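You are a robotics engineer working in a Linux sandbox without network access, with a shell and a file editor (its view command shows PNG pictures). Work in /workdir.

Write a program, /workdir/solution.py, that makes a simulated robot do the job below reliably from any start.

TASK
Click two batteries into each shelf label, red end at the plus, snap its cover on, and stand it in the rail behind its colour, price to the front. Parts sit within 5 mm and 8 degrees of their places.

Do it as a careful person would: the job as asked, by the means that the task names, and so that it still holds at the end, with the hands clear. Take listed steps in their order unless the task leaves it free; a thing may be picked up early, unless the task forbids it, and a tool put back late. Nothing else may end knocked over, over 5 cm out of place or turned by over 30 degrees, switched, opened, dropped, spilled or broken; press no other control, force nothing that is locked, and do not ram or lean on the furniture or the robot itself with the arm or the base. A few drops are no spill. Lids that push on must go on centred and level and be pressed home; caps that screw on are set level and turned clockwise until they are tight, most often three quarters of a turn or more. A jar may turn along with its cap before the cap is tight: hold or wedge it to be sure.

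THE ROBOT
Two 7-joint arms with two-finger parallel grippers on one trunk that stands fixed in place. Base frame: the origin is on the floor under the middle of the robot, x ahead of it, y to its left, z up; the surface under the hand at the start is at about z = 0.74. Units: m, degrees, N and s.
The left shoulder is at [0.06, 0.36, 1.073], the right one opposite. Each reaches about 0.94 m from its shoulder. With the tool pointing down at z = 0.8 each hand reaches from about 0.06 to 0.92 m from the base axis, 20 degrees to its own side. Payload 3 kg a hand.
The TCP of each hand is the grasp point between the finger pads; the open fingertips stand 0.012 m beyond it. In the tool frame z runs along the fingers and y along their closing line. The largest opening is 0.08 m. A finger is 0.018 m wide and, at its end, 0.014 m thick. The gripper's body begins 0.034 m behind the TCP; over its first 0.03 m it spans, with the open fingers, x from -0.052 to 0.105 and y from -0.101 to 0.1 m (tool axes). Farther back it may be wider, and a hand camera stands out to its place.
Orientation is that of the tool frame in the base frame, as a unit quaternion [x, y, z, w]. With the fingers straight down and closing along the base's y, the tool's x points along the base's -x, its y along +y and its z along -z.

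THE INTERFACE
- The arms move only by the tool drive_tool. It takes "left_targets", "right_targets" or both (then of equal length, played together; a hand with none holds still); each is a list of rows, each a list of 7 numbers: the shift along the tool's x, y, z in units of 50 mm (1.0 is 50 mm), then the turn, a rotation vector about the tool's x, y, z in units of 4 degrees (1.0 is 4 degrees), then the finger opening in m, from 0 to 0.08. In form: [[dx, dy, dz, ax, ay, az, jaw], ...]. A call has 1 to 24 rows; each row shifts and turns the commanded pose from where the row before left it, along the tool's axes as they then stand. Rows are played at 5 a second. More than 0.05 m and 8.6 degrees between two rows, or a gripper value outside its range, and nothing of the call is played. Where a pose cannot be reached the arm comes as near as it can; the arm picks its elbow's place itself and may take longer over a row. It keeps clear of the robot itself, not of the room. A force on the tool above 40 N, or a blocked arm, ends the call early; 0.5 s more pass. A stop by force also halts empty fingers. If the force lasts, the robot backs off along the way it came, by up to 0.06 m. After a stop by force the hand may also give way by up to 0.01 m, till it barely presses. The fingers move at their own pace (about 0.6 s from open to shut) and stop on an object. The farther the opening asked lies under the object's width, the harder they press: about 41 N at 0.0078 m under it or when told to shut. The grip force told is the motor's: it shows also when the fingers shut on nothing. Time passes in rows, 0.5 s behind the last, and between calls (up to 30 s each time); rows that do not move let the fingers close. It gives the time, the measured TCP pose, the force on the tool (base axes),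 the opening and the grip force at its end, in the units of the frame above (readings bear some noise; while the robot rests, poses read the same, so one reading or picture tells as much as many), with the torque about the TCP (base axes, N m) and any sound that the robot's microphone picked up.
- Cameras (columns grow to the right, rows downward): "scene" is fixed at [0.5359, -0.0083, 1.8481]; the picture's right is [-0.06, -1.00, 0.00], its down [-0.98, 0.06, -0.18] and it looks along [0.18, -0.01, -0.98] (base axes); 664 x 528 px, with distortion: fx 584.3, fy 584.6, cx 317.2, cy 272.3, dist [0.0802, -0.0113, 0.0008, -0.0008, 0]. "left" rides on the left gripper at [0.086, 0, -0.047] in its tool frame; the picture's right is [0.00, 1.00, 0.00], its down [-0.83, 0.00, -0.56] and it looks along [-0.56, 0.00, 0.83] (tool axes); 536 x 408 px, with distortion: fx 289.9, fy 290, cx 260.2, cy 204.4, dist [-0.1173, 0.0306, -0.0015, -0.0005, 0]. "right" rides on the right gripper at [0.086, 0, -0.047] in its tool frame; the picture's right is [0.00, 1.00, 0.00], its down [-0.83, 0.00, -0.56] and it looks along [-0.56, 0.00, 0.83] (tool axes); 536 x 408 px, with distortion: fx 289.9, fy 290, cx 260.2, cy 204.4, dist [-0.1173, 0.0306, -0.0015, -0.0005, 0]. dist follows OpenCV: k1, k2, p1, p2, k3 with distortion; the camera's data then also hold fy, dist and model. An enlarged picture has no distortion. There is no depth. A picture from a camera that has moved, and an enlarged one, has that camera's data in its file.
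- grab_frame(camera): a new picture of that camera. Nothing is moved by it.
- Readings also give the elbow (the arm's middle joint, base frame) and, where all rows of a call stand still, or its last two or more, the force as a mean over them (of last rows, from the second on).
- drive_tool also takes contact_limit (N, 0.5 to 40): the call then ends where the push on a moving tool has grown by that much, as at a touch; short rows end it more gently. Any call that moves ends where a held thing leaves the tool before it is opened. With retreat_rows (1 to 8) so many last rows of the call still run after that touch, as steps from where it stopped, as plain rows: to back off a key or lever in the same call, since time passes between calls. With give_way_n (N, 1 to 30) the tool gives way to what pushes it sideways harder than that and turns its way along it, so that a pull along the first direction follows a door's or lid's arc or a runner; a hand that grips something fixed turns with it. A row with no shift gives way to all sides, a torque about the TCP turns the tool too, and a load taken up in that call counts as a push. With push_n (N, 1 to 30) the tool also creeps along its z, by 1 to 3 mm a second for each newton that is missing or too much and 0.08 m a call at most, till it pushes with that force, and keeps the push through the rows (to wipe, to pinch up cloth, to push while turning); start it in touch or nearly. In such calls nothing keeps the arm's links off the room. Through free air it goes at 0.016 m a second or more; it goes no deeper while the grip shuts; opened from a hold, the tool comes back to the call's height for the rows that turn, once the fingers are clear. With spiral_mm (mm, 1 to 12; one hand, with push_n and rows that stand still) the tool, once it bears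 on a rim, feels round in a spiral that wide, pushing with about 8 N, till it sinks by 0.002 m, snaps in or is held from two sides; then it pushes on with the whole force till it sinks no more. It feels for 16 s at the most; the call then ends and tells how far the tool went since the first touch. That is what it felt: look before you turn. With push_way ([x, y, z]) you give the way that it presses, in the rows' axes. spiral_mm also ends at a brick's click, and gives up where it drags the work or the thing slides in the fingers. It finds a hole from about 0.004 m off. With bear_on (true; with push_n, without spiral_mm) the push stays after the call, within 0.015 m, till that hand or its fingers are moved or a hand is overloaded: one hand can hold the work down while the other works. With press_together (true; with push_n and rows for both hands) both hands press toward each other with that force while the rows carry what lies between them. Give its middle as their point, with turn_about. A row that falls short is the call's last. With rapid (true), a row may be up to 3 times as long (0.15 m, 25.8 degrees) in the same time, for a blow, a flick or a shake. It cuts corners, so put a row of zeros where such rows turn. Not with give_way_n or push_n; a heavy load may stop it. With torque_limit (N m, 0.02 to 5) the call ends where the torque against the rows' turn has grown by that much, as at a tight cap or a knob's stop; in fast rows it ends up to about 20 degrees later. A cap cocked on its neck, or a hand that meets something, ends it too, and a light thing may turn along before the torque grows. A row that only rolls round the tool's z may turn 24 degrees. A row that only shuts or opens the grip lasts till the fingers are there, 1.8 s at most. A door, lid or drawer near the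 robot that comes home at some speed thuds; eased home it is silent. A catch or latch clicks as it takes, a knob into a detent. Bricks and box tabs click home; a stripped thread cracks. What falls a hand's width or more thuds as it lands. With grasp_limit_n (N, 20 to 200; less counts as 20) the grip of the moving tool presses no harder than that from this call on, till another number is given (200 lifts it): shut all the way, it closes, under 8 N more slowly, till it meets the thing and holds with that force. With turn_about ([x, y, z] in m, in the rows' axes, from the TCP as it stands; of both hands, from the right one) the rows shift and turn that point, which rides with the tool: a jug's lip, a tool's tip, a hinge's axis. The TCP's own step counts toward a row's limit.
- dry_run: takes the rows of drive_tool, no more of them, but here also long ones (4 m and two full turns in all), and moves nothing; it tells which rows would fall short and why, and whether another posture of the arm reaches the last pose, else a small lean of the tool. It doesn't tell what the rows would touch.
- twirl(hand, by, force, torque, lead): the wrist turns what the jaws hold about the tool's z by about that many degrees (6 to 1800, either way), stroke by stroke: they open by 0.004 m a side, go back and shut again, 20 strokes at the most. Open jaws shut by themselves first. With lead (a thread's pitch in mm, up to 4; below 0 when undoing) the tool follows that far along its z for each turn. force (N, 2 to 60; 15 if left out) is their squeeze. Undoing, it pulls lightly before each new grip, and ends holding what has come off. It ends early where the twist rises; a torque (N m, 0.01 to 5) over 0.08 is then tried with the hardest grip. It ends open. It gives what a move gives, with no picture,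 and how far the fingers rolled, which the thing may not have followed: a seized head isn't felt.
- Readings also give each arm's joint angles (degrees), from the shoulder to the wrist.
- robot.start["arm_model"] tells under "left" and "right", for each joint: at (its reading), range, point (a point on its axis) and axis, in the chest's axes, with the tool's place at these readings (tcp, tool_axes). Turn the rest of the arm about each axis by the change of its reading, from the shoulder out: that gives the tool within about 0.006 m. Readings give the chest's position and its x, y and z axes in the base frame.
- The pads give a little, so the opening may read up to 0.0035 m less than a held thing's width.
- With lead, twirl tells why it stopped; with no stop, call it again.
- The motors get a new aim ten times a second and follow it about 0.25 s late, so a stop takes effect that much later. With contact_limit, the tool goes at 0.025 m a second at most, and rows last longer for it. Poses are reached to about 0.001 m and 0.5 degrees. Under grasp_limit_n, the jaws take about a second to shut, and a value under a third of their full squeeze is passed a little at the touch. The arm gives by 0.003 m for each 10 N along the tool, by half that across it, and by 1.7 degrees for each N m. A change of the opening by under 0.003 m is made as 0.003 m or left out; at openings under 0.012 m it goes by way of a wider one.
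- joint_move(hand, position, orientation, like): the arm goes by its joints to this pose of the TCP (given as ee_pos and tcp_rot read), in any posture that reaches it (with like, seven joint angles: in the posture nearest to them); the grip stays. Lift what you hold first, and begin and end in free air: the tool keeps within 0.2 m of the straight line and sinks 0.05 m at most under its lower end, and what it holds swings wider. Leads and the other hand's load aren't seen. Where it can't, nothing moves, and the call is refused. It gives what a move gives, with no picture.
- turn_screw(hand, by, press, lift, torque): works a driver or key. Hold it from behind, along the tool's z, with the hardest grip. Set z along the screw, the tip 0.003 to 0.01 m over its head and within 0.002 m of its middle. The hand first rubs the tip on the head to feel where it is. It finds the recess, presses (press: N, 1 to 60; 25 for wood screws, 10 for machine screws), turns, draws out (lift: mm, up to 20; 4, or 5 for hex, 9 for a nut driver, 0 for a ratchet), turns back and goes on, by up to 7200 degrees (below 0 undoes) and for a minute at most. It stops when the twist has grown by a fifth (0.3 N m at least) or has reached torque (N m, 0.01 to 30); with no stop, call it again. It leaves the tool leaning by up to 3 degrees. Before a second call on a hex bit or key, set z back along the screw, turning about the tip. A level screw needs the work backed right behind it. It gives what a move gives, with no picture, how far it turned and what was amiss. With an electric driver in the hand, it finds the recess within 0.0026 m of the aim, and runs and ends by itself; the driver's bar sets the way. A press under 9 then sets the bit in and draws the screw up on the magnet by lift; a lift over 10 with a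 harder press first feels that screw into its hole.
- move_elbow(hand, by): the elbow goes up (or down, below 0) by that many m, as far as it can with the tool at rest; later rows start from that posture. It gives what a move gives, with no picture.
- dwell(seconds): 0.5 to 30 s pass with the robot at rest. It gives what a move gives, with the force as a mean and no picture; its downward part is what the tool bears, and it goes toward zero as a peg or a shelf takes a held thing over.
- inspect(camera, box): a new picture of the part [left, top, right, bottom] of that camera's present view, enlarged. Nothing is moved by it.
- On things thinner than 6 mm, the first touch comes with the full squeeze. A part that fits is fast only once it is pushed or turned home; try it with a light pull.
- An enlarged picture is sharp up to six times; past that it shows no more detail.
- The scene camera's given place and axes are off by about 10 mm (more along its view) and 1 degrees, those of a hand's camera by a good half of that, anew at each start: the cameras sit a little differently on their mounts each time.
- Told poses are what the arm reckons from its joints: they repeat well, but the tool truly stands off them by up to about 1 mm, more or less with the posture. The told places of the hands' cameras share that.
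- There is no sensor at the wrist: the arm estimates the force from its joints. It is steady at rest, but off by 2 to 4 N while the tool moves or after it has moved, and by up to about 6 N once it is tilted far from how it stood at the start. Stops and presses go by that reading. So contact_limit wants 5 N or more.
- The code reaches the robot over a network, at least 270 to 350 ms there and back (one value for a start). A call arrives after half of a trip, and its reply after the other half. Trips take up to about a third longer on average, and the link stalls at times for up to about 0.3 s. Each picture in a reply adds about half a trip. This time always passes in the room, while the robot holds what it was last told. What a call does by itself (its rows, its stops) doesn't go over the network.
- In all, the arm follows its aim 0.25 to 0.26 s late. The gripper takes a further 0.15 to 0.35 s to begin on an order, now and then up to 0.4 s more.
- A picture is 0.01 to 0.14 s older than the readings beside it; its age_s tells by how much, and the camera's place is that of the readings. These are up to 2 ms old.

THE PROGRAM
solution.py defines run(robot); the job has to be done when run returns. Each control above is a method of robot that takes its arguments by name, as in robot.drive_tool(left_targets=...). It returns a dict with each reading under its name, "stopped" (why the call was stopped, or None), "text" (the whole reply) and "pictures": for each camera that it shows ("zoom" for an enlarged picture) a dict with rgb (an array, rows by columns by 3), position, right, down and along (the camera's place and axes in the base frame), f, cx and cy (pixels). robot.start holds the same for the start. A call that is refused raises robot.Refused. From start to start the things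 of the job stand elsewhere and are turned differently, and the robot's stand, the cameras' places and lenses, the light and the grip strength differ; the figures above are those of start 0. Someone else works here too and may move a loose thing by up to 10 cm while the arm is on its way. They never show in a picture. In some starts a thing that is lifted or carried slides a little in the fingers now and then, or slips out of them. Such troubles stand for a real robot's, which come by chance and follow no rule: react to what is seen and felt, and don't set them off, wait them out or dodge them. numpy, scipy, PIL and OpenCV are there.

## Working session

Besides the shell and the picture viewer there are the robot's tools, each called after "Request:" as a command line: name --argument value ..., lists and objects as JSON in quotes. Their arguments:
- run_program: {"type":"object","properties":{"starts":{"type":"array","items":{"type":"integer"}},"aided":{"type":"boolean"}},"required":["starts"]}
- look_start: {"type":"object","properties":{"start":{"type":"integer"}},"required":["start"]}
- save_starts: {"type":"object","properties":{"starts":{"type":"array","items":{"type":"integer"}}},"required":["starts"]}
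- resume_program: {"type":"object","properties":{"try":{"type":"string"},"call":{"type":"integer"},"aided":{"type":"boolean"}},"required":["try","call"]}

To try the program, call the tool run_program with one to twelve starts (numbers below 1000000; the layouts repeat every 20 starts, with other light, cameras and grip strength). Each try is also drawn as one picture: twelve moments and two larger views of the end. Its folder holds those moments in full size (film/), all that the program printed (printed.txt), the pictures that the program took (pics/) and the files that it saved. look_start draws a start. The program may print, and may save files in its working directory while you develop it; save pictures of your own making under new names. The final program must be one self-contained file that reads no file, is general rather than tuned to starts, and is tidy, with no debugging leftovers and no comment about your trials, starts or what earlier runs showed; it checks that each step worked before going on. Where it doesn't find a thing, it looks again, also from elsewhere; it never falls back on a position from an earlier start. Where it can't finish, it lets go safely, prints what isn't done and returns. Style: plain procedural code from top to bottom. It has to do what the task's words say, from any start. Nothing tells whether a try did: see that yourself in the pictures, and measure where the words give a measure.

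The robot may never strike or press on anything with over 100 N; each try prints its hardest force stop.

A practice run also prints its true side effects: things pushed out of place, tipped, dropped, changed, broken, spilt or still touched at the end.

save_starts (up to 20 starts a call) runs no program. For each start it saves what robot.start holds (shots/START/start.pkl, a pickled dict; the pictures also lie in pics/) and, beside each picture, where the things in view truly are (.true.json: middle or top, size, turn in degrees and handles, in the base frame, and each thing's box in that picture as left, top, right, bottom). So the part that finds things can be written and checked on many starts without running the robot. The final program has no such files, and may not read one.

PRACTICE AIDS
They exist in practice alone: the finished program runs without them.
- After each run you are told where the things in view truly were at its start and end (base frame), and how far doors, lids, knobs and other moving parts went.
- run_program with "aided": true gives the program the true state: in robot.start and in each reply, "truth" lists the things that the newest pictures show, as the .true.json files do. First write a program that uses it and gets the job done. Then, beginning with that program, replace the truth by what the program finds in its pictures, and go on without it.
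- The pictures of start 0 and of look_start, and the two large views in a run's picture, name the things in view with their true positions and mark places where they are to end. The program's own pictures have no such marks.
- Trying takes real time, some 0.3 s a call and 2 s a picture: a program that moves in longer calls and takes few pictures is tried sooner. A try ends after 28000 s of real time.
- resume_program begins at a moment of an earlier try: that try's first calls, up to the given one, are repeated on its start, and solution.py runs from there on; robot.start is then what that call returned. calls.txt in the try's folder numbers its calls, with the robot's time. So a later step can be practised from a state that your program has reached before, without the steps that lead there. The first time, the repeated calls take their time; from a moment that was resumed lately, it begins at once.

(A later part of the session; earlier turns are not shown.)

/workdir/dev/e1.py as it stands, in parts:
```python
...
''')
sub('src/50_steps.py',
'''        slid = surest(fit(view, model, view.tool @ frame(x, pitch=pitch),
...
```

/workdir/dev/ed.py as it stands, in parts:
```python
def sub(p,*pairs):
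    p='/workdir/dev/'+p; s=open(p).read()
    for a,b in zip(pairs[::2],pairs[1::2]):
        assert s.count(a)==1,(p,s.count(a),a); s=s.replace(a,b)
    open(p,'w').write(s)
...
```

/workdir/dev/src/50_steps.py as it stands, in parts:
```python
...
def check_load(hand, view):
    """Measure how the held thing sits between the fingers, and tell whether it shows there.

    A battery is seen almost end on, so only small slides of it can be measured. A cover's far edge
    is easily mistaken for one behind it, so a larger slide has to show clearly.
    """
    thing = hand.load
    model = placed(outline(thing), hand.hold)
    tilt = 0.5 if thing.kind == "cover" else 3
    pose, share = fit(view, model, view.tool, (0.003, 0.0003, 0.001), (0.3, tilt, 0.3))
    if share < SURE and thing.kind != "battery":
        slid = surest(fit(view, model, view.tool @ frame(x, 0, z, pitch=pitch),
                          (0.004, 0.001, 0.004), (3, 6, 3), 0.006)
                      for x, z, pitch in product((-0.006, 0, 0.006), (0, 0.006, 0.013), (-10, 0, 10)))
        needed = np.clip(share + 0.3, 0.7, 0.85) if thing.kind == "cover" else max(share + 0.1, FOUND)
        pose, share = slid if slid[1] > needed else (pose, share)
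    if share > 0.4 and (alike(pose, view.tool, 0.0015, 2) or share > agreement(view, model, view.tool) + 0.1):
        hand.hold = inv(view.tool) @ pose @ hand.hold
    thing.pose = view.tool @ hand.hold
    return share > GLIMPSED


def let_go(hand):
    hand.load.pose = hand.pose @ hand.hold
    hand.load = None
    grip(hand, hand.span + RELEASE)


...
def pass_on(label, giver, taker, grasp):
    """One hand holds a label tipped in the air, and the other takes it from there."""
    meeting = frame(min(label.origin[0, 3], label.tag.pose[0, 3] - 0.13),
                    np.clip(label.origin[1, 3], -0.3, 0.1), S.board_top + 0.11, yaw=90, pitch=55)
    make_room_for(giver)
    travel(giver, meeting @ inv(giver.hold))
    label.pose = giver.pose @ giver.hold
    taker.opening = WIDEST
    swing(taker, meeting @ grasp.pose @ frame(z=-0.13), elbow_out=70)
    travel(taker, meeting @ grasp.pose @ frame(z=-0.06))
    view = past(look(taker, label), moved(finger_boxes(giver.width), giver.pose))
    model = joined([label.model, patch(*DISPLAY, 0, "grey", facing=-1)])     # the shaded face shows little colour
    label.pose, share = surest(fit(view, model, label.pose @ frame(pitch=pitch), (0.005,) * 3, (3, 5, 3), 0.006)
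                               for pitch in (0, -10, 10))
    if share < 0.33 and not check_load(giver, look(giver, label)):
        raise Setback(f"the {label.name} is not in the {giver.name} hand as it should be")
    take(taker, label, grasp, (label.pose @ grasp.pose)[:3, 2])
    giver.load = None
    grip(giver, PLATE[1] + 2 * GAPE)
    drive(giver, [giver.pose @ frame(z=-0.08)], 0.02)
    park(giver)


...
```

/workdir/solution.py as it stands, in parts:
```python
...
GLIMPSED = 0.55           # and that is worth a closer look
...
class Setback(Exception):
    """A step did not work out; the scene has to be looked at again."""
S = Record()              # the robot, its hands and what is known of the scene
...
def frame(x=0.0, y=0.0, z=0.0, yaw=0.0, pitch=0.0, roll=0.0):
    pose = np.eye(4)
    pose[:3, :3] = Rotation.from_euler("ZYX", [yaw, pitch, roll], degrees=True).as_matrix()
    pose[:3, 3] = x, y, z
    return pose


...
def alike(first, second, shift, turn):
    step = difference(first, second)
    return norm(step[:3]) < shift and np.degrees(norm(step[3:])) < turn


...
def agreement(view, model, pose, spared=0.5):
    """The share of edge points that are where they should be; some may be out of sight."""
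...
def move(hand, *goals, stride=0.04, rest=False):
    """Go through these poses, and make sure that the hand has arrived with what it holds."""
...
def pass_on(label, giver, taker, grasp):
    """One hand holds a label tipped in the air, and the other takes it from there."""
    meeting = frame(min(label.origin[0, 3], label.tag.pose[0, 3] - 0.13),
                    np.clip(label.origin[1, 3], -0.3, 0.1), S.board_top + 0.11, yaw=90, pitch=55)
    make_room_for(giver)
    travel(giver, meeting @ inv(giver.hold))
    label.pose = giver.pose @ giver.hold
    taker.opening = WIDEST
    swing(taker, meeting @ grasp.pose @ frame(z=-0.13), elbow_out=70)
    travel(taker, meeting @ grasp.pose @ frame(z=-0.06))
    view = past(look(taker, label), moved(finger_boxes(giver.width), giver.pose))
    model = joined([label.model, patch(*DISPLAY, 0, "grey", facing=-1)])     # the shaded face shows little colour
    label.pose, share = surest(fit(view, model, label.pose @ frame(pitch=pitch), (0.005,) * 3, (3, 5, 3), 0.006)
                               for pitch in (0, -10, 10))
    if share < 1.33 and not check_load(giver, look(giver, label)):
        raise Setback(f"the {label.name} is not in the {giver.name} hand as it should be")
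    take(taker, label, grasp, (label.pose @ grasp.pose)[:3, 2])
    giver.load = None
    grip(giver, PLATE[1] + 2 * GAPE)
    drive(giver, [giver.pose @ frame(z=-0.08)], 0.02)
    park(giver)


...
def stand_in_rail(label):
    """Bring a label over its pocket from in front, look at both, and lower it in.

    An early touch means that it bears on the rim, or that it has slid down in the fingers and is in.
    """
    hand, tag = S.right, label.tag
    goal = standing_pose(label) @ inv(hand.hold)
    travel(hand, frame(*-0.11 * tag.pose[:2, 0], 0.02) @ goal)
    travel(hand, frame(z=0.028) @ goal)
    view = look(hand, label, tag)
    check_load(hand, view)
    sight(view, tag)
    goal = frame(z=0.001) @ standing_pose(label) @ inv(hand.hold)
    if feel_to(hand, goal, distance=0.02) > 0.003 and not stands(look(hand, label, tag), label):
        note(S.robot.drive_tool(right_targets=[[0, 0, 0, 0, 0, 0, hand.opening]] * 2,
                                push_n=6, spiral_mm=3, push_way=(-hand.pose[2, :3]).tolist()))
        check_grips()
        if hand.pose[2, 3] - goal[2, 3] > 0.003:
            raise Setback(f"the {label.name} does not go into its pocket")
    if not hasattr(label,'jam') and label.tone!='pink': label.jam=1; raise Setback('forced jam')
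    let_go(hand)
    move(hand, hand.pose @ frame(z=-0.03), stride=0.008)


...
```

```bash
cd /workdir; grep -H -A9 "pass left -> right" runs/053_*/log.txt | grep -v "inspect\|joint_move\|look " | cut -c1-230 | head -70; grep -h SETBACK runs/053_start172/log.txt | head -20
```

```text
runs/053_start1004/log.txt:[137 263s]   pass left -> right
runs/053_start1004/log.txt-[139 270s]   swung right [-71.  67.  85. 140. -42.  30. -50.]
runs/053_start1004/log.txt-[142 272s]   load yellow label change [ 0.2 -0.2 -0.2 -0.1  0.1  0.1] [522.1 -14.1 857.   90.   54.8   0.1] err [-1.9 -2.   0.3] trueyaw 180.0 tilt 55 [0.14, 0.0, 0.0, 0.09] w 0.0588
runs/053_start1004/log.txt-[142 272s]   take [522.1 -14.1 857.   90.   54.8   0.1] err [-1.9 -2.   0.3] trueyaw 180.0 tilt 55 [0.0, 0.0, 0.09]
runs/053_start1004/log.txt-[146 280s]   feel short -0.5 off [0.  0.  0.5 0.2 0.  0.1] F 0.0
--
runs/053_start1004/log.txt:[218 431s]   pass left -> right
runs/053_start1004/log.txt-[220 440s]   swung right [-72.  67.  85. 141. -42.  30. -49.]
runs/053_start1004/log.txt-[223 441s]   load yellow label change [ 0.9 -0.3 -1.8  0.4 -4.3  0.1] [519.8 -13.9 858.5  89.3  59.   -0.6] err [-2.2  0.5  1.4] trueyaw -180.0 tilt 55 [0.14, 0.0, 0.0, 0.0] w 0.0588
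runs/053_start1004/log.txt-[223 441s]   take [519.8 -13.9 858.5  89.3  59.   -0.6] err [-2.2  0.5  1.4] trueyaw -180.0 tilt 55 [0.0, 0.0, 0.0]
runs/053_start1004/log.txt-[227 449s]   feel short 0.2 off [-0.3 -0.6 -0.2  0.2 -0.  -0.1] F -0.1
--
runs/053_start1004/log.txt:[343 662s]   pass left -> right
runs/053_start1004/log.txt-[344 665s]   * drive_tool ['left_targets'] stopped in row 8 (left hand): the held thing left the tool; the commanded pose is now the measured one ['stopped in row 8 (left hand): the held thing left the t
runs/053_start1004/log.txt-[344 665s] !! SETBACK the teal label has slipped out of the left hand [0.75, 0.5, 0.83, 0.83, 0.75, 0.5]
runs/053_start1004/log.txt-[344 665s] == recover 
runs/053_start1004/log.txt-[347 676s]   swung left [-25. -26.  15. 158.   9.  48. -17.]
runs/053_start1004/log.txt-[347 676s] == survey 
--
runs/053_start1004/log.txt:[375 744s]   pass left -> right
runs/053_start1004/log.txt-[377 751s]   swung right [-90.  80.  89. 142. -48.  48. -55.]
runs/053_start1004/log.txt-[380 753s]   load teal label change [-0.4 -0.2 -0.5 -0.1  0.2  0.1] [ 517.  -129.7  857.9   90.3   54.9    0.4] err [-1.9 -1.6  0.2] trueyaw 180.0 tilt 55 [0.1, 0.0, 0.0, 0.0] w 0.0592
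runs/053_start1004/log.txt-[380 753s]   take [ 517.  -129.7  857.9   90.3   54.9    0.4] err [-1.9 -1.6  0.2] trueyaw 180.0 tilt 55 [0.0, 0.0, 0.0]
runs/053_start1004/log.txt-[384 761s]   feel short -0.5 off [-0.4  0.   0.5  0.2  0.1  0.3] F 0.1
--
runs/053_start172/log.txt:[140 275s]   pass left -> right
runs/053_start172/log.txt-[142 283s]   swung right [-57.  83.  83. 112. -42.  42. -59.]
runs/053_start172/log.txt-[145 284s]   load yellow label change [ 0.  -0.1 -0.4 -0.1 -0.7  0.1] [663.9 -11.  857.4  90.3  56.    0.6] err [-0.   0.2  0.6] trueyaw 180.0 tilt 55 [0.11, 0.0, 0.0, 0.04] w 0.0589
runs/053_start172/log.txt-[145 284s] !! SETBACK the yellow label is not in the left hand as it should be [0.09, 0.15, 0.11, 0.0, 0.0, 0.04]
runs/053_start172/log.txt-[145 284s] == recover 
--
runs/053_start172/log.txt:[194 403s]   pass left -> right
runs/053_start172/log.txt-[196 411s]   swung right [-58.  83.  83. 112. -42.  42. -59.]
runs/053_start172/log.txt-[199 413s]   load yellow label change [ 1.1  0.   0.1  0.1 -0.7 -0.1] [663.1 -11.2 858.1  89.2  55.7  -0.9] err [ 0.1 -0.   0.3] trueyaw 180.0 tilt 55 [0.5, 0.0, 0.0, 0.06] w 0.0589
runs/053_start172/log.txt-[199 413s] !! SETBACK the yellow label is not in the left hand as it should be [0.16, 0.15, 0.5, 0.0, 0.0, 0.06]
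runs/053_start172/log.txt-[199 413s] == recover 
--
runs/053_start172/log.txt:[265 551s]   pass left -> right
runs/053_start172/log.txt-[267 558s]   swung right [-62.  84.  84. 113. -41.  46. -61.]
runs/053_start172/log.txt-[270 560s]   load yellow label change [ 0.7 -0.1 -1.5  0.1 -3.2 -0.1] [663.8 -48.4 858.6  89.8  58.3  -0.4] err [-0.3  0.9  0.6] trueyaw -180.0 tilt 55 [0.15, 0.0, 0.0, 0.08] w 0.0586
runs/053_start172/log.txt-[270 560s]   take [663.8 -48.4 858.6  89.8  58.3  -0.4] err [-0.3  0.9  0.6] trueyaw -180.0 tilt 55 [0.0, 0.0, 0.08]
runs/053_start172/log.txt-[274 567s]   feel short 0.1 off [ 0.6 -0.  -0.1  0.1 -0.1  0. ] F 0.9
--
runs/053_start172/log.txt:[346 724s]   pass left -> right
runs/053_start172/log.txt-[348 731s]   swung right [-62.  84.  84. 113. -41.  46. -62.]
runs/053_start172/log.txt-[351 733s]   load yellow label change [ 0.6 -0.1 -0.1 -0.1 -0.6  0.1] [663.5 -50.1 856.9  90.4  55.4   0.3] err [-0.5  0.   0.2] trueyaw 179.0 tilt 55 [0.5, 0.0, 0.0, 0.08] w 0.0586
runs/053_start172/log.txt-[351 733s]   take [663.5 -50.1 856.9  90.4  55.4   0.3] err [-0.5  0.   0.2] trueyaw 179.0 tilt 55 [0.0, 0.0, 0.08]
runs/053_start172/log.txt-[355 740s]   feel short 0.5 off [-0.3  0.4 -0.5 -0.4  0.1  0.3] F 0.2
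--
runs/053_start172/log.txt:[474 946s]   pass left -> right
runs/053_start172/log.txt-[476 955s]   swung right [-51.  82.  84. 108. -46.  44. -53.]
runs/053_start172/log.txt-[479 956s]   load teal label change [-0.8 -0.1  0.2 -0.1  0.2  0.1] [670.7  26.6 857.8  90.2  54.7   0.5] err [-0.3 -0.3  0.1] trueyaw 179.0 tilt 55 [0.1, 0.0, 0.0, 0.06] w 0.0586
runs/053_start172/log.txt-[479 956s] !! SETBACK the teal label is not in the left hand as it should be [0.15, 0.13, 0.1, 0.0, 0.0, 0.06]
runs/053_start172/log.txt-[479 956s] == recover 
--
runs/053_start172/log.txt:[523 1060s]   pass left -> right
runs/053_start172/log.txt-[525 1067s]   swung right [-50.  82.  84. 108. -46.  43. -52.]
runs/053_start172/log.txt-[528 1069s]   load teal label change [-0.2 -0.1  0.5 -0.1  0.1  0. ] [670.9  27.7 857.7  90.1  55.    0.1] err [-0.1 -0.1 -0. ] trueyaw 180.0 tilt 55 [0.12, 0.0, 0.0, 0.03] w 0.0586
runs/053_start172/log.txt-[528 1069s] !! SETBACK the teal label is not in the left hand as it should be [0.22, 0.14, 0.12, 0.0, 0.0, 0.03]
runs/053_start172/log.txt-[528 1069s] == recover 
--
runs/053_start172/log.txt:[588 1200s]   pass left -> right
runs/053_start172/log.txt-[590 1207s]   swung right [-53.  81.  84. 114. -48.  41. -50.]
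runs/053_start172/log.txt-[593 1209s]   load teal label change [-0.3  0.   0.5  0.   0.3 -0. ] [644.6  29.9 856.9  90.   54.7   0.1] err [-0.4  0.1  0.3] trueyaw 180.0 tilt 55 [0.13, 0.0, 0.0, 0.09] w 0.0586
runs/053_start172/log.txt-[593 1209s] !! SETBACK the teal label is not in the left hand as it should be [0.22, 0.16, 0.13, 0.0, 0.0, 0.09]
runs/053_start172/log.txt-[593 1209s] == recover 
--
runs/053_start172/log.txt:[635 1326s]   pass left -> right
runs/053_start172/log.txt-[637 1333s]   swung right [-53.  81.  83. 114. -47.  41. -50.]
runs/053_start172/log.txt-[640 1335s]   load teal label change [0. 0. 0. 0. 0. 0.] [644.8  30.9 857.2  89.8  55.1   0.2] err [-0.2  1.   0.5] trueyaw 179.0 tilt 55 [0.11, 0.0, 0.0, 0.13] w 0.0586
[145 284s] !! SETBACK the yellow label is not in the left hand as it should be [0.09, 0.15, 0.11, 0.0, 0.0, 0.04]
[199 413s] !! SETBACK the yellow label is not in the left hand as it should be [0.16, 0.15, 0.5, 0.0, 0.0, 0.06]
[286 595s] !! SETBACK forced jam [0.99, 0.98]
[479 956s] !! SETBACK the teal label is not in the left hand as it should be [0.15, 0.13, 0.1, 0.0, 0.0, 0.06]
[528 1069s] !! SETBACK the teal label is not in the left hand as it should be [0.22, 0.14, 0.12, 0.0, 0.0, 0.03]
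[593 1209s] !! SETBACK the teal label is not in the left hand as it should be [0.22, 0.16, 0.13, 0.0, 0.0, 0.09]
[640 1335s] !! SETBACK the teal label is not in the left hand as it should be [0.21, 0.14, 0.11, 0.0, 0.0, 0.13]
[707 1472s] !! SETBACK the teal label is not in the left hand as it should be [0.15, 0.11, 0.11, 0.0, 0.0, 0.0]
```

```bash
cd /workdir; cat dev/src/10_models.py dev/src/20_vision.py
```

```text
# -------------------------------------------------------------------- models
# A model has boxes, which hide things, and points along its edges. An edge
# point shows when its "front" face looks at the camera and its "back" face
# looks away; its tone then lies on the inner side of the edge only.

EDGE = np.dtype([(name, float, 3) for name in ("point", "along", "out", "front", "back")]
                + [("tone", int), ("rounding", float), ("play", float)])


def edge(start, end, out, front, back, tone):
    start, end = np.array(start, float), np.array(end, float)
    count = max(1, int(norm(end - start) / 0.0025))
    points = np.zeros(count, EDGE)
    points["point"] = start + np.outer(np.arange(1, count + 1) / (count + 1), end - start)
    points["along"], points["out"] = unit(end - start), unit(np.array(out, float))
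    points["front"], points["back"], points["tone"] = front, back, TONES.index(tone)
    return points


def rectangle(xs, ys):
    return np.array([(xs[0], ys[0]), (xs[1], ys[0]), (xs[1], ys[1]), (xs[0], ys[1])])


def prism(outline, low, high, tone):
    """The edges of a convex solid of one tone; its outline runs anticlockwise."""
    following = np.roll(outline, -1, axis=0)
    sides = unit(np.cross(np.c_[following - outline, np.zeros(len(outline))], (0, 0, 1)))
    up = np.array([0.0, 0.0, 1.0])
    edges = []
    for a, b, side, next_side in zip(outline, following, sides, np.roll(sides, -1, axis=0)):
        for start, end, other in (((*a, high), (*b, high), up), ((*a, low), (*b, low), -up),
                                  ((*b, low), (*b, high), next_side)):
            edges += [edge(start, end, side + other, side, other, tone),
                      edge(start, end, side + other, other, side, tone)]
    return Record(edges=np.concatenate(edges), boxes=[])


def patch(xs, ys, z, tone, facing=1, hole=False):
    """A printed rectangle of this tone, or a hole in a face of this tone."""
    outline = rectangle(xs, ys)
    normal = np.array([0, 0, facing])
    edges = [edge((*a, z), (*b, z), np.cross((*(b - a), 0), (0, 0, -1 if hole else 1)),
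                  normal, -normal, tone)
             for a, b in zip(outline, np.roll(outline, -1, axis=0))]
    return Record(edges=np.concatenate(edges), boxes=[])


def placed(model, pose):
    edges = model.edges.copy()
    edges["point"] = carry(pose, edges["point"])
    for name in ("along", "out", "front", "back"):
        edges[name] = edges[name] @ pose[:3, :3].T
    return Record(edges=edges, boxes=moved(model.boxes, pose))


def joined(models, boxes=()):
    return Record(edges=np.concatenate([model.edges for model in models]),
                  boxes=[each for model in models for each in model.boxes] + list(boxes))


def slab(size, tone, rounding):
    x, y, top = size[0] / 2 - rounding, size[1] / 2 - rounding, size[2] - rounding
    model = prism(rectangle((-x, x), (-y, y)), rounding, top, tone)
    model.edges["rounding"] = rounding
    model.boxes = grown([box((-x, x), (-y, y), (rounding, top))], 0.6 * rounding)
    return model


def cover_model():
    return slab(COVER, "grey", 0.0005)


def cover_top_model():
    """A lying cover is known by its top; its sides take the tint of what it lies on."""
    x, y = COVER[0] / 2 - 0.0003, COVER[1] / 2 - 0.0003
    top = patch((-x, x), (-y, y), COVER[2], "slate")
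    top.edges["play"] = 0.0001
    return joined([top], cover_model().boxes)


def battery_model():
    """The frame lies in the battery's middle, with x towards the red end."""
    angles = np.radians(np.arange(0, 360, 18))
    ring = 0.985 * BATTERY_RADIUS * np.c_[np.cos(angles), np.sin(angles)]
    end = BATTERY_LENGTH / 2 - 0.0005     # the ends are chamfered
    core = [box((-0.0035, 0.0035), (-0.0035, 0.0035), (0.0002 - end, end - 0.0002))]
    return placed(joined([prism(ring, -end, RED_FROM, "blue"), prism(ring, RED_FROM, end, "red")],
                         core + moved(core, frame(yaw=45))), frame(pitch=90))


def battery_seat(bay):
    return frame(BAYS[bay], 0, PLATE[2] + BATTERY_RADIUS, yaw=90)


def cover_seat():
    return frame(COVER_X, 0, PLATE[2])


def label_model(colour, filled=(), covered=False):
    """A label with batteries in the filled bays; an empty bay shows a dark strip with a red plus end."""
    top = PLATE[2]
    parts = [slab(PLATE, colour, 0.0015), patch(*DISPLAY, 0, colour, facing=-1, hole=True)]
    if covered:
        cover = placed(cover_model(), cover_seat())
        cover.edges["play"] = 0.0004
        return joined(parts + [cover])
    ribs = [box((-0.0325, 0.0165), (side * 0.023, side * 0.027), (top, 0.015))
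            for side in (-1, 1)]
    for bay, x in enumerate(BAYS):
        ribs += [box((x + side * 0.0055, x + side * 0.009), (y - 0.003, y + 0.003), (top, 0.0145))
                 for side in (-1, 1) for y in (-0.0155, 0.0155)]
        if bay in filled:
            parts.append(placed(battery_model(), battery_seat(bay)))
        else:
            strip = (x - 0.004, x + 0.004)
            parts += [patch(strip, (-0.021, 0.021), top, colour, hole=True),
                      patch(strip, (0.008, 0.021), top, "red")]
    return joined(parts, grown(ribs, 0.0004))


def tag_model(colour):
    """The frame lies in the middle of a rail's tag, with x towards its pocket."""
    xs, ys = (-0.010, 0.010), (-0.032, 0.032)
    rail = [box((-0.014, 0.066), (-0.055, 0.055), (-TAG_HEIGHT, -0.001)),
            box((POCKET_X - 0.009, POCKET_X + 0.009), (-0.036, 0.036), (-0.001, POCKET_DEPTH))]
    return joined([patch(xs, ys, 0, colour), patch(xs, ys, 0, "grey", hole=True)], rail)


# -------------------------------------------------------------------- vision

def ramp(values, low, high):
    return np.clip((values - low) / (high - low), 0.0, 1.0)


def tone_maps(rgb):
    """For each pixel, how well it fits each of TONES, from 0 to 1."""
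    hue = cv2.cvtColor(rgb, cv2.COLOR_RGB2HSV)[..., 0]
    peak = rgb.max(axis=2) + 6
    strength = (peak - 6 - rgb.min(axis=2)) / peak
    greenness = (rgb[..., 1] - (rgb[..., 0] + rgb[..., 2]) / 2) / peak
    warmth = (rgb[..., 0] - rgb[..., 2]) / peak
    glare = ramp(peak, 180, 250)          # brightly lit colours are paler

    def band(middle, half, weakest):
        inside = 1 - ramp(np.abs(wrap(hue - middle)), half - 3, half + 3)
        return inside * ramp(strength, weakest - 0.05, weakest + 0.05)

    red = band(3, 15, 0.47)
    pink = band(325, 36, 0.22 - 0.15 * glare) * (1 - red)
    yellow = np.maximum(band(55, 15, 0.44 - 0.1 * glare),
                        band(63, 12, 0.28) * ramp(peak, 100, 140))      # under a sheen it is as pale as wood
    grey = (1 - ramp(greenness, 0.08, 0.14)) * (1 - ramp(strength, 0.25, 0.35)) * (1 - pink * glare)
    slate = grey * (1 - ramp(greenness, 0.025, 0.065)) * (1 - ramp(warmth, -0.03, 0.05))
    brightest = cv2.dilate(peak * (slate > 0.5), np.ones((17, 17))) + 1
    slate *= ramp(peak / brightest, 0.6, 0.8)                           # a cover's top, not its shaded side
    green = band(138, 35, 0.13) * ramp(greenness, 0.08, 0.14)
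    return np.dstack([pink, yellow, band(189, 16, 0.30), red, band(228, 22, 0.40), grey, slate, green])


def white_balance(rgb):
    """Channel gains that give the green board its usual tint, if it is in view."""
    smooth = cv2.GaussianBlur(rgb.astype(np.float32), (0, 0), 1.5)
    board = smooth[tone_maps(smooth)[..., TONES.index("green")] > 0.8]
    if len(board) < 2000:
        return np.ones(3, np.float32)
    tint = np.median(board, axis=0)
    return (np.array([0.735, 1.0, 0.87]) * tint[1] / tint).astype(np.float32)


def camera_pose(picture):
    pose = frame(*picture["position"])
    axes = np.array([picture["right"], picture["down"], picture["along"]]).T
    pose[:3, :3] = Rotation.from_matrix(axes).as_matrix()
    return pose


def make_view(picture, camera, gains, blockers=()):
    """A picture made ready for fitting; the blockers are boxes that hide what is behind them."""
    rgb = cv2.GaussianBlur(picture["rgb"].astype(np.float32), (0, 0), 0.8)
    rgb *= gains ** (1 - ramp(rgb.max(axis=2, keepdims=True), 235, 252))
    return Record(rgb=rgb, tones=tone_maps(rgb), camera=camera, blockers=list(blockers),
                  f=picture["f"], centre=np.array([picture["cx"], picture["cy"]]),
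                  dist=np.array(picture.get("dist", (0, 0))[:2]))


def project(view, points):
    local = (points - view.camera[:3, 3]) @ view.camera[:3, :3]
    flat = local[..., :2] / np.maximum(local[..., 2:], 1e-4)
    spread = np.minimum((flat ** 2).sum(axis=-1, keepdims=True), 2.0)
    return flat * (1 + view.dist[0] * spread + view.dist[1] * spread ** 2) * view.f + view.centre


def in_picture(view, pixels, margin=0):
    size = np.array(view.rgb.shape[1::-1])
    return ((pixels >= margin) & (pixels <= size - 1 - margin)).all(axis=-1)


def tones_at(view, pixels, tone=slice(None)):
    columns = np.clip(np.rint(pixels[..., 0]), 0, view.rgb.shape[1] - 1).astype(int)
    rows = np.clip(np.rint(pixels[..., 1]), 0, view.rgb.shape[0] - 1).astype(int)
    return view.tones[rows, columns, tone]


def top_view(view, xs, ys, z):
    """The tone maps on a level grid; what the camera does not see is zero."""
    points = np.stack(np.meshgrid(xs, ys, [z], indexing="ij"), axis=-1).reshape(-1, 3)
    pixels = project(view, points)
    seen = in_picture(view, pixels)
    seen[seen] = ~hidden(points[seen], view.camera[:3, 3], view.blockers)
    return (tones_at(view, pixels) * seen[:, None]).reshape(len(xs), len(ys), -1)


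def showing_edges(camera, blockers, model, pose):
    """The edge points that show, with their outward directions across the line of sight."""
    eye = carry(inv(pose), camera[:3, 3])
    sight = eye - model.edges["point"]
    edges = model.edges[((sight * model.edges["front"]).sum(axis=1) > 0)
                        & ((sight * model.edges["back"]).sum(axis=1) < 0)]
    across = unit(np.cross(eye - edges["point"], edges["along"]))
    across *= np.sign((across * edges["out"]).sum(axis=1, keepdims=True))
    edges["point"] += across * edges["rounding"][:, None]
    seen = ~hidden(edges["point"], eye, model.boxes + moved(blockers, inv(pose)))
    return edges[seen], across[seen] @ pose[:3, :3].T


def match_edges(view, model, pose, reach):
    """Look for each edge point in the picture, up to reach from where it should be."""
    edges, across = showing_edges(view.camera, view.blockers, model, pose)
    points = carry(pose, edges["point"])
    pixels = project(view, points)
    inside = in_picture(view, pixels, 6)
    edges, across, points, pixels = edges[inside], across[inside], points[inside], pixels[inside]
    if len(edges) < 8:
        return None
    normals = unit(across @ view.camera[:3, :2])
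    scale = view.f / np.median((points - view.camera[:3, 3]) @ view.camera[:3, 2])
    width, span = int(np.clip(0.001 * scale, 3, 7)), int(max(2, reach * scale))

    steps = np.arange(-span - width, span + width) + 0.5
    line = pixels[:, None] + steps[None, :, None] * normals[:, None]
    sums = np.cumsum(np.pad(tones_at(view, line, edges["tone"][:, None]), ((0, 0), (1, 0))), axis=1)
    contrast = (2 * sums[:, width:-width] - sums[:, :-2 * width] - sums[:, 2 * width:]) / width
    best = (contrast * (1 - 0.3 * np.linspace(-1, 1, 2 * span + 1) ** 2)).argmax(axis=1)
    found = contrast[np.arange(len(best)), best] > 0.3

    # The edge lies where the colour is halfway between those of its two sides.
    offsets = (best - span).astype(float)
    for _ in range(2):
        line = pixels[:, None] + (offsets[:, None] + np.linspace(-width, width, 13))[..., None] * normals[:, None]
        colours = cv2.remap(view.rgb, line.astype(np.float32), None, cv2.INTER_LINEAR,
                            borderMode=cv2.BORDER_REPLICATE)
        inner, outer = colours[:, :3].mean(axis=1), colours[:, -3:].mean(axis=1)
        share = ((colours.mean(axis=1) - outer) * (inner - outer)).sum(axis=1)
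        share /= ((inner - outer) ** 2).sum(axis=1) + 1e-6
        offsets += np.clip((share - 0.5) * 2 * width * 13 / 12, -width / 3, width / 3)
    return Record(points=edges["point"], normals=normals, found=found,
                  pixels=pixels + offsets[:, None] * normals,
                  noise=np.maximum(0.6, (0.00025 + edges["play"]) * scale))


def misfit(view, match, pose):
    """How far each matched point lies from its edge, in units of the noise."""
    errors = project(view, carry(pose, match.points)) - match.pixels
    return (errors * match.normals).sum(axis=1) / match.noise


def softened(errors):
    """Errors for a least squares fit in which outliers count little."""
    return np.sign(errors) * np.sqrt(np.log1p(errors ** 2))


def fit(view, model, guess, shifts, turns, reach=0.004):
    """Fit a model near a guess that is sure to within these shifts and turns (its own axes).

    Returns the pose and the share of its edge points that agree with the picture.
    """
    spread = np.maximum(np.r_[shifts, np.radians(turns)], 1e-6)
    step = np.zeros(6)
    for reach_now in (reach, reach / 2, 0.0015, 0.001):
        match = match_edges(view, model, guess @ nudge(step * spread), reach_now)
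        if match is None or match.found.sum() < 8:
            return guess, 0.0
        slack = max(1.0, reach_now / 0.0015)

        def errors(trial):
            off = misfit(view, match, guess @ nudge(trial * spread))[match.found]
            return np.r_[0.5 * softened(off / slack), trial]

        step = least_squares(errors, step, method="lm", xtol=1e-4, ftol=1e-4).x
    pose = guess @ nudge(step * spread)
    return pose, agreement(view, model, pose)


def surest(fits):
    """Of several poses, each with its share, the one that agrees best."""
    return max(fits, key=lambda found: found[1], default=(None, 0.0))


def agreement(view, model, pose, spared=0.5):
    """The share of edge points that are where they should be; some may be out of sight."""
    match = match_edges(view, model, pose, 0.001)
    if match is None:
        return 0.0
    good = match.found & (np.abs(misfit(view, match, pose)) < 2.5)
    return good.sum() / max(len(good), len(showing_edges(view.camera, [], model, pose)[0]) * (1 - spared))


def search(view, thing, rest, middle, radius):
    """The two best poses of a thing that lies near middle as rest says, turned any of its ways."""
    cell, margin = 0.0015, 50
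    reach = int(radius / cell)
    grid = cell * np.arange(-reach - margin, reach + margin + 1)
    eye, level = view.camera[:3, 3], S.board_top + 0.008
    tones = cv2.GaussianBlur(top_view(view, middle[0] + grid, middle[1] + grid, level), (0, 0), 0.8)
    windows = np.lib.stride_tricks.sliding_window_view(tones, (2 * reach + 1,) * 2, axis=(0, 1))
    yaws = np.arange(-thing.turn, thing.turn, 6)
    scores = np.zeros((len(yaws), 2 * reach + 1, 2 * reach + 1))
    for score, yaw in zip(scores, yaws):
        pose = frame(*middle[:2], S.board_top, yaw) @ rest
        edges, across = showing_edges(view.camera, [], thing.model, pose)
        for sign in (1, -1):
            rays = carry(pose, edges["point"]) - sign * 0.0022 * across - eye
            spots = eye[:2] + rays[:, :2] * (level - eye[2]) / rays[:, 2:] - middle[:2]
            cells = np.clip(np.rint(spots / cell).astype(int) + margin, 0, 2 * margin)
            score += sign * windows[cells[:, 0], cells[:, 1], edges["tone"]].mean(axis=0)
    poses = []
    while len(poses) < 2 and scores.max() > 0.25:
        turn, row, column = np.unravel_index(scores.argmax(), scores.shape)
        poses.append(frame(middle[0] + (row - reach) * cell, middle[1] + (column - reach) * cell,
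                           S.board_top, yaws[turn]) @ rest)
        similar = np.abs(wrap(yaws - yaws[turn])) < 25
        scores[similar, max(0, row - 8):row + 9, max(0, column - 8):column + 9] = 0
    return poses
```

```bash
cd /workdir/dev; cat ed.py; PYTHONPATH=. python3 - <<'E'
from ed import *
sub('src/50_steps.py',
"""    if share > 0.4 and (alike(pose, view.tool, 0.0015, 2) or share > agreement(view, model, view.tool) + 0.1):
        hand.hold = inv(view.tool) @ pose @ hand.hold
    thing.pose = view.tool @ hand.hold
    return share > GLIMPSED
""",
"""    shows = share > 0.4
    if shows and (alike(pose, view.tool, 0.0015, 2) or share > agreement(view, model, view.tool) + 0.1):
        hand.hold = inv(view.tool) @ pose @ hand.hold
    thing.pose = view.tool @ hand.hold
    return shows
""",
"""frame(z=-0.13), elbow_out=70)""",
"""frame(z=-0.13), elbow_out=70 if taker is S.right else 0)""")
E
cd /workdir; sh dev/build.sh; python3 - <<'E'
s=open('/workdir/solution.py').read()
a="    let_go(hand)\n    move(hand, hand.pose @ frame(z=-0.03), stride=0.008)"
assert s.count(a)==1
s=s.replace(a,"    if not hasattr(label,'jam') and label.tone!='pink': label.jam=1; raise Setback('forced jam')\n"+a)
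assert s.count("if share < 0.33 and")==1
s=s.replace("if share < 0.33 and","if share < 1.33 and")
open('/workdir/solution.py','w').write(s)
E
python3 -m py_compile solution.py
```

```text
def sub(p,*pairs):
    p='/workdir/dev/'+p; s=open(p).read()
    for a,b in zip(pairs[::2],pairs[1::2]):
        assert s.count(a)==1,(p,s.count(a),a); s=s.replace(a,b)
    open(p,'w').write(s)
def cut(p,start,end,new):
    p='/workdir/dev/'+p; s=open(p).read(); a=s.index(start); b=s.index(end,a+1) if end else len(s)
    open(p,'w').write(s[:a]+new+s[b:])
1716 solution.py
```

Request:
run_program --starts '[1004,172,88,162]' --aided true

```text
start 1004: the program ran to its end; ended at 1212 s after 613 calls; force stops 0; side effects: none; picture: runs/054_start1004/film.png
truly, at the start (base frame, m): shelf label middle [0.536, -0.26, 0.755], turned 90.0 degrees; shelf label middle [0.538, -0.016, 0.755], turned -140.0 degrees; shelf label middle [0.537, -0.128, 0.755], turned -91.0 degrees; battery middle [0.663, 0.21, 0.761], turned -90.0 degrees; battery middle [0.663, 0.11, 0.761], turned 90.0 degrees; battery cover middle [0.666, -0.438, 0.755], turned -69.0 degrees; battery middle [0.583, 0.21, 0.761], turned 90.0 degrees; battery middle [0.583, 0.11, 0.761], turned -90.0 degrees; battery cover middle [0.575, -0.503, 0.755], turned 61.0 degrees; battery middle [0.503, 0.21, 0.761], turned -90.0 degrees; battery middle [0.503, 0.11, 0.761], turned 90.0 degrees; battery cover middle [0.493, -0.41, 0.755], turned -90.0 degrees; green kit board middle [0.583, -0.15, 0.749], turned -90.0 degrees; label rail middle [0.678, -0.15, 0.761], turned -90.0 degrees
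truly, at the end (base frame, m): shelf label middle [0.683, -0.055, 0.798], turned 90.0 degrees; shelf label middle [0.683, -0.15, 0.798], turned 90.0 degrees; shelf label middle [0.683, -0.245, 0.798], turned 90.0 degrees; battery middle [0.689, -0.055, 0.795], turned 90.0 degrees; battery middle [0.69, -0.055, 0.816], turned 90.0 degrees; battery cover middle [0.691, -0.055, 0.806], turned -90.0 degrees; battery cover middle [0.692, -0.245, 0.805], turned -90.0 degrees; battery cover middle [0.691, -0.15, 0.806], turned -90.0 degrees; green kit board middle [0.583, -0.15, 0.749], turned -90.0 degrees; label rail middle [0.678, -0.15, 0.761], turned -90.0 degrees
Looking again: the cover is not where it was.
Looking again: forced jam.
Looking again: forced jam.
calls 613 looks 127 time 1212.0 cpu 118

start 172: the program ran to its end; ended at 1495 s after 712 calls; force stops 0; side effects: none; picture: runs/054_start172/film.png
truly, at the start (base frame, m): shelf label middle [0.686, -0.26, 0.755], turned 90.0 degrees; shelf label middle [0.676, -0.011, 0.755], turned 119.0 degrees; shelf label middle [0.688, -0.144, 0.755], turned 63.0 degrees; battery middle [0.813, 0.21, 0.761], turned -90.0 degrees; battery middle [0.813, 0.11, 0.761], turned 90.0 degrees; battery cover middle [0.823, -0.41, 0.755], turned -90.0 degrees; battery middle [0.733, 0.21, 0.761], turned 90.0 degrees; battery middle [0.733, 0.11, 0.761], turned -90.0 degrees; battery cover middle [0.742, -0.451, 0.755], turned 3.0 degrees; battery middle [0.653, 0.21, 0.761], turned -90.0 degrees; battery middle [0.653, 0.11, 0.761], turned 90.0 degrees; battery cover middle [0.643, -0.41, 0.755], turned -90.0 degrees; green kit board middle [0.733, -0.15, 0.749], turned -90.0 degrees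; label rail middle [0.828, -0.15, 0.761], turned -90.0 degrees
truly, at the end (base frame, m): shelf label middle [0.686, -0.26, 0.755], turned 90.0 degrees; shelf label middle [0.833, -0.149, 0.798], turned 90.0 degrees; shelf label middle [0.624, -0.046, 0.755], turned -178.0 degrees; battery middle [0.813, 0.21, 0.761], turned -90.0 degrees; battery middle [0.813, 0.11, 0.761], turned 90.0 degrees; battery cover middle [0.823, -0.41, 0.755], turned -90.0 degrees; battery cover middle [0.624, -0.054, 0.763], turned 2.0 degrees; battery cover middle [0.841, -0.149, 0.806], turned -90.0 degrees; green kit board middle [0.733, -0.15, 0.749], turned -90.0 degrees; label rail middle [0.828, -0.15, 0.761], turned -90.0 degrees
Looking again: the fingers met something on the way to the cover.
Looking again: forced jam.
Looking again: the teal label is not in the left hand as it should be.
Looking again: the teal label is not in the left hand as it should be.
Looking again: forced jam.
Looking again: the teal label is not in the right hand as it should be.
Looking again: the teal label is not in the right hand as it should be.
Looking again: the teal label is not in the right hand as it should be.
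Looking again: the teal label is not in the right hand as it should be.
Looking again: the teal label is not in the right hand as it should be.
Looking again: the teal label is not in the right hand as it should be.
Looking again: the teal label is not in the right hand as it should be.
Looking again: the teal label is not in the right hand as it should be.
Looking again: the teal label is not in the right hand as it should be.
Looking again: the teal label is not in the right hand as it should be.
Looking again: the teal label is not in the right hand as it should be.
Looking again: the teal label is not in the right hand as it should be.
Looking again: the teal label is not in the right hand as it should be.
Looking again: the teal label is not in the right hand as it should be.
Looking again: the teal label is not in the right hand as it should be.
Looking again: the teal label is not in the right hand as it should be.
Looking again: the teal label is not in the right hand as it should be.
Looking again: the teal label is not in the right hand as it should be.
Looking again: the teal label is not in the right hand as it should be.
Not done: the pink label has 0 batteries and no cover, and does not stand in the rail.
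Not done: the teal label has 2 batteries and its cover, and does not stand in the rail.
calls 712 looks 176 time 1494.5 cpu 168

start 88: the program ran to its end; ended at 1220 s after 614 calls; force stops 0; side effects: none; picture: runs/054_start88/film.png
truly, at the start (base frame, m): shelf label middle [0.487, -0.182, 0.755], turned -87.0 degrees; shelf label middle [0.505, 0.045, 0.755], turned -20.0 degrees; shelf label middle [0.486, -0.1, 0.755], turned 90.0 degrees; battery middle [0.613, 0.26, 0.761], turned -90.0 degrees; battery middle [0.613, 0.16, 0.761], turned 90.0 degrees; battery cover middle [0.605, -0.351, 0.755], turned -14.0 degrees; battery middle [0.533, 0.26, 0.761], turned 90.0 degrees; battery middle [0.533, 0.16, 0.761], turned -90.0 degrees; battery cover middle [0.523, -0.511, 0.755], turned 32.0 degrees; battery middle [0.453, 0.26, 0.761], turned -90.0 degrees; battery middle [0.453, 0.16, 0.761], turned 90.0 degrees; battery cover middle [0.443, -0.36, 0.755], turned -90.0 degrees; label rail middle [0.628, -0.1, 0.761], turned -90.0 degrees; green kit board middle [0.533, -0.1, 0.749], turned -90.0 degrees; shelf label leaflet middle [0.856, -0.011, 0.873], turned -81.0 degrees
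truly, at the end (base frame, m): shelf label middle [0.633, -0.004, 0.798], turned 90.0 degrees; shelf label middle [0.633, -0.099, 0.798], turned 90.0 degrees; shelf label middle [0.633, -0.196, 0.798], turned 90.0 degrees; battery middle [0.639, -0.004, 0.795], turned 90.0 degrees; battery middle [0.64, -0.004, 0.816], turned 90.0 degrees; battery cover middle [0.641, -0.196, 0.806], turned -90.0 degrees; battery cover middle [0.641, -0.004, 0.805], turned -90.0 degrees; battery cover middle [0.641, -0.099, 0.806], turned -90.0 degrees; green kit board middle [0.533, -0.1, 0.749], turned -90.0 degrees; security tag middle [0.448, -0.79, 0.75], turned -110.0 degrees
Looking again: forced jam.
Looking again: forced jam.
Looking again: the battery has slipped out of the left hand.
calls 614 looks 120 time 1220.2 cpu 133

start 162: the program ran to its end; ended at 1249 s after 598 calls; force stops 0; side effects: none; picture: runs/054_start162/film.png
truly, at the start (base frame, m): shelf label middle [0.678, -0.164, 0.755], turned 157.0 degrees; shelf label middle [0.686, 0.06, 0.755], turned 90.0 degrees; shelf label middle [0.686, -0.05, 0.755], turned 90.0 degrees; battery middle [0.813, 0.31, 0.761], turned -90.0 degrees; battery middle [0.813, 0.21, 0.761], turned 90.0 degrees; battery cover middle [0.823, -0.31, 0.755], turned -90.0 degrees; battery middle [0.733, 0.31, 0.761], turned 90.0 degrees; battery middle [0.733, 0.21, 0.761], turned -90.0 degrees; battery cover middle [0.728, -0.355, 0.755], turned 54.0 degrees; battery middle [0.653, 0.31, 0.761], turned -90.0 degrees; battery middle [0.653, 0.21, 0.761], turned 90.0 degrees; battery cover middle [0.643, -0.31, 0.755], turned -90.0 degrees; green kit board middle [0.733, -0.05, 0.749], turned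 -90.0 degrees
truly, at the end (base frame, m): shelf label middle [0.833, 0.046, 0.798], turned 90.0 degrees; shelf label middle [0.833, -0.05, 0.798], turned 90.0 degrees; shelf label middle [0.833, -0.146, 0.798], turned 90.0 degrees; battery middle [0.84, 0.046, 0.816], turned 90.0 degrees; battery middle [0.839, 0.046, 0.795], turned 90.0 degrees; battery cover middle [0.841, 0.046, 0.805], turned -90.0 degrees; battery cover middle [0.841, -0.146, 0.806], turned -90.0 degrees; battery cover middle [0.841, -0.05, 0.806], turned -90.0 degrees
Looking again: forced jam.
Looking again: forced jam.
Looking again: a label is not in sight.
calls 598 looks 119 time 1248.5 cpu 242
```

```bash
cd /workdir; grep -n "SETBACK" runs/054_start162/log.txt; grep -B22 -A30 "a label is not in sight" runs/054_start162/log.txt | grep -v "inspect\|press z" | cut -c1-200
```

```text
171:[160 356s] !! SETBACK forced jam [1.0, 1.0]
393:[368 774s] !! SETBACK forced jam [1.0, 0.99]
473:[442 951s] !! SETBACK a label is not in sight [1.0, 1.0, 0.8, 0.8, 0.8]
[421 906s] look 86 right q [-52.  83.  78. 111. -42.  36. -60.]
[422 906s] look 87 left q [-30.  72.  64. 104. -11.  21. -78.]
[422 906s]   load teal label change [ 1.  -0.  -0.8 -0.1 -4.4  0.2] [661.6 -30.1 859.   90.2  59.7   0.6] err [-0.4  1.3  0.8] trueyaw 180.0 tilt 56 [0.53, 0.0, 0.09, 0.11] w 0.0586
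[422 906s]   take [661.6 -30.1 859.   90.2  59.7   0.6] err [-0.4  1.3  0.8] trueyaw 180.0 tilt 56 [0.0, 0.09, 0.11]
[426 913s]   feel short -0.0 off [-0.5 -0.   0.  -0.3  0.2  0. ] F 0.0
[427 919s]   closed to 0.0592
[427 919s]   closed right teal label 0.0592
[431 933s]   * joint_move [] None []
[431 933s]   swung left [-16. -25.   5. 158.   3.  48. -14.]
[431 933s] == stand_in_rail teal label
[434 940s] look 88 right q [ -5.  57.  29.  75. -44.  40.  40.]
[434 940s]   load teal label change [ 4.  -0.1 -1.2  0.1 -3.7  0.1] [ 818.4 -145.1  825.    -0.5   86.4   -0.1] err [-0.1 -0.1  0.4] trueyaw 90.0 tilt 86 [0.84] w 0.0589
[434 940s]   sight teal tag [ 801.9 -145.5  760.3    0.2   -0.    -0. ] err [-0.5 -0.4  0.3] trueyaw -90.0 tilt 0 [1.0, 1.0]
[438 946s]   feel short -0.1 off [-0.1 -0.2  0.2  0.  -0.3  0.1] F -1.0
[440 949s] == check_standing teal label
[442 951s] look 89 right q [ -9.  47.  31.  88. -45.  38.  44.]
[442 951s]   sight teal tag [ 801.4 -145.4  760.3    0.2   -0.    -0. ] err [-0.8 -0.4  0.3] trueyaw -90.0 tilt 0 [1.0, 1.0]
[442 951s]   stands [ 823.9 -145.4  797.8    0.2   90.     0. ] err [-1.6  0.6 -0.2] trueyaw 90.0 tilt 93 rel [-0.5 -0.5  2.1 -0.   3.7 -0.1] [0.8]
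[442 951s] !! SETBACK a label is not in sight [1.0, 1.0, 0.8, 0.8, 0.8]
[442 951s] == recover 
[444 956s] == survey 
[446 959s] look 90 left q [ -8.  14.  15. 120.  -5.  46.  11.]
[448 962s] look 91 left q [ 10.  25.  19. 104. -11.  52.  34.]
[451 968s] look 92 right q [-27.  27.  50. 112. -26.  53.  37.]
[453 972s] look 93 right q [-53.  20.  50. 120. -21.  48.   9.]
[453 972s] scene board [[565.0, 900.0], [-475.0, 375.0]] 
      pink label [ 677.  -164.2  747.8   67.3] 
      yellow label [822.5 -50.1 797.8  -0.2] 
      teal label [ 822.1 -145.1  797.8   -0.2] 
      pink tag [800.9  45.  760.3  -0.2] 
      yellow tag [800.5 -50.  760.3  -0.2] 
      teal tag [ 800.1 -145.   760.3   -0.2] 
      battery [809.7 207.6 761.   88. ] 
      battery [810.3 309.3 761.  -89.9] 
      cover [ 822.  -309.2  747.8    0. ]
[453 972s] == look_closer 
[455 984s] look 94 right q [-22.  42.  43. 105. -38.  48.  23.]
[455 984s]   sight pink label [ 678.2 -163.4  747.8   67.3    0.    -0. ] err [0.2 0.6 0.3] trueyaw 157.0 tilt 0 [0.38, 0.88, 0.83, 0.39, 0.38]
[457 987s] look 95 right q [-19.  58.  34.  70. -33.  60.  14.]
[457 987s]   sight cover [ 823.2 -309.7  747.8    0.1   -0.    -0. ] err [ 0.2  0.3 -0.2] trueyaw -90.0 tilt 0 [1.0, 1.0]
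[459 994s]   * joint_move [] None []
[459 994s]   swung right [ 12. -27. -24. 158. -14.  48.  -0.]
[461 997s] look 96 left q [ 5. 53.  9. 71. -9. 56.  4.]
[461 997s]   sight battery [812.  209.2 761.   90.   -0.   -0. ] err [-1.  -0.8  0. ] trueyaw 90.0 tilt 11 [0.94, 0.92]
[463 1000s] look 97 left q [-1. 50.  7. 76. -6. 55.  3.]
```

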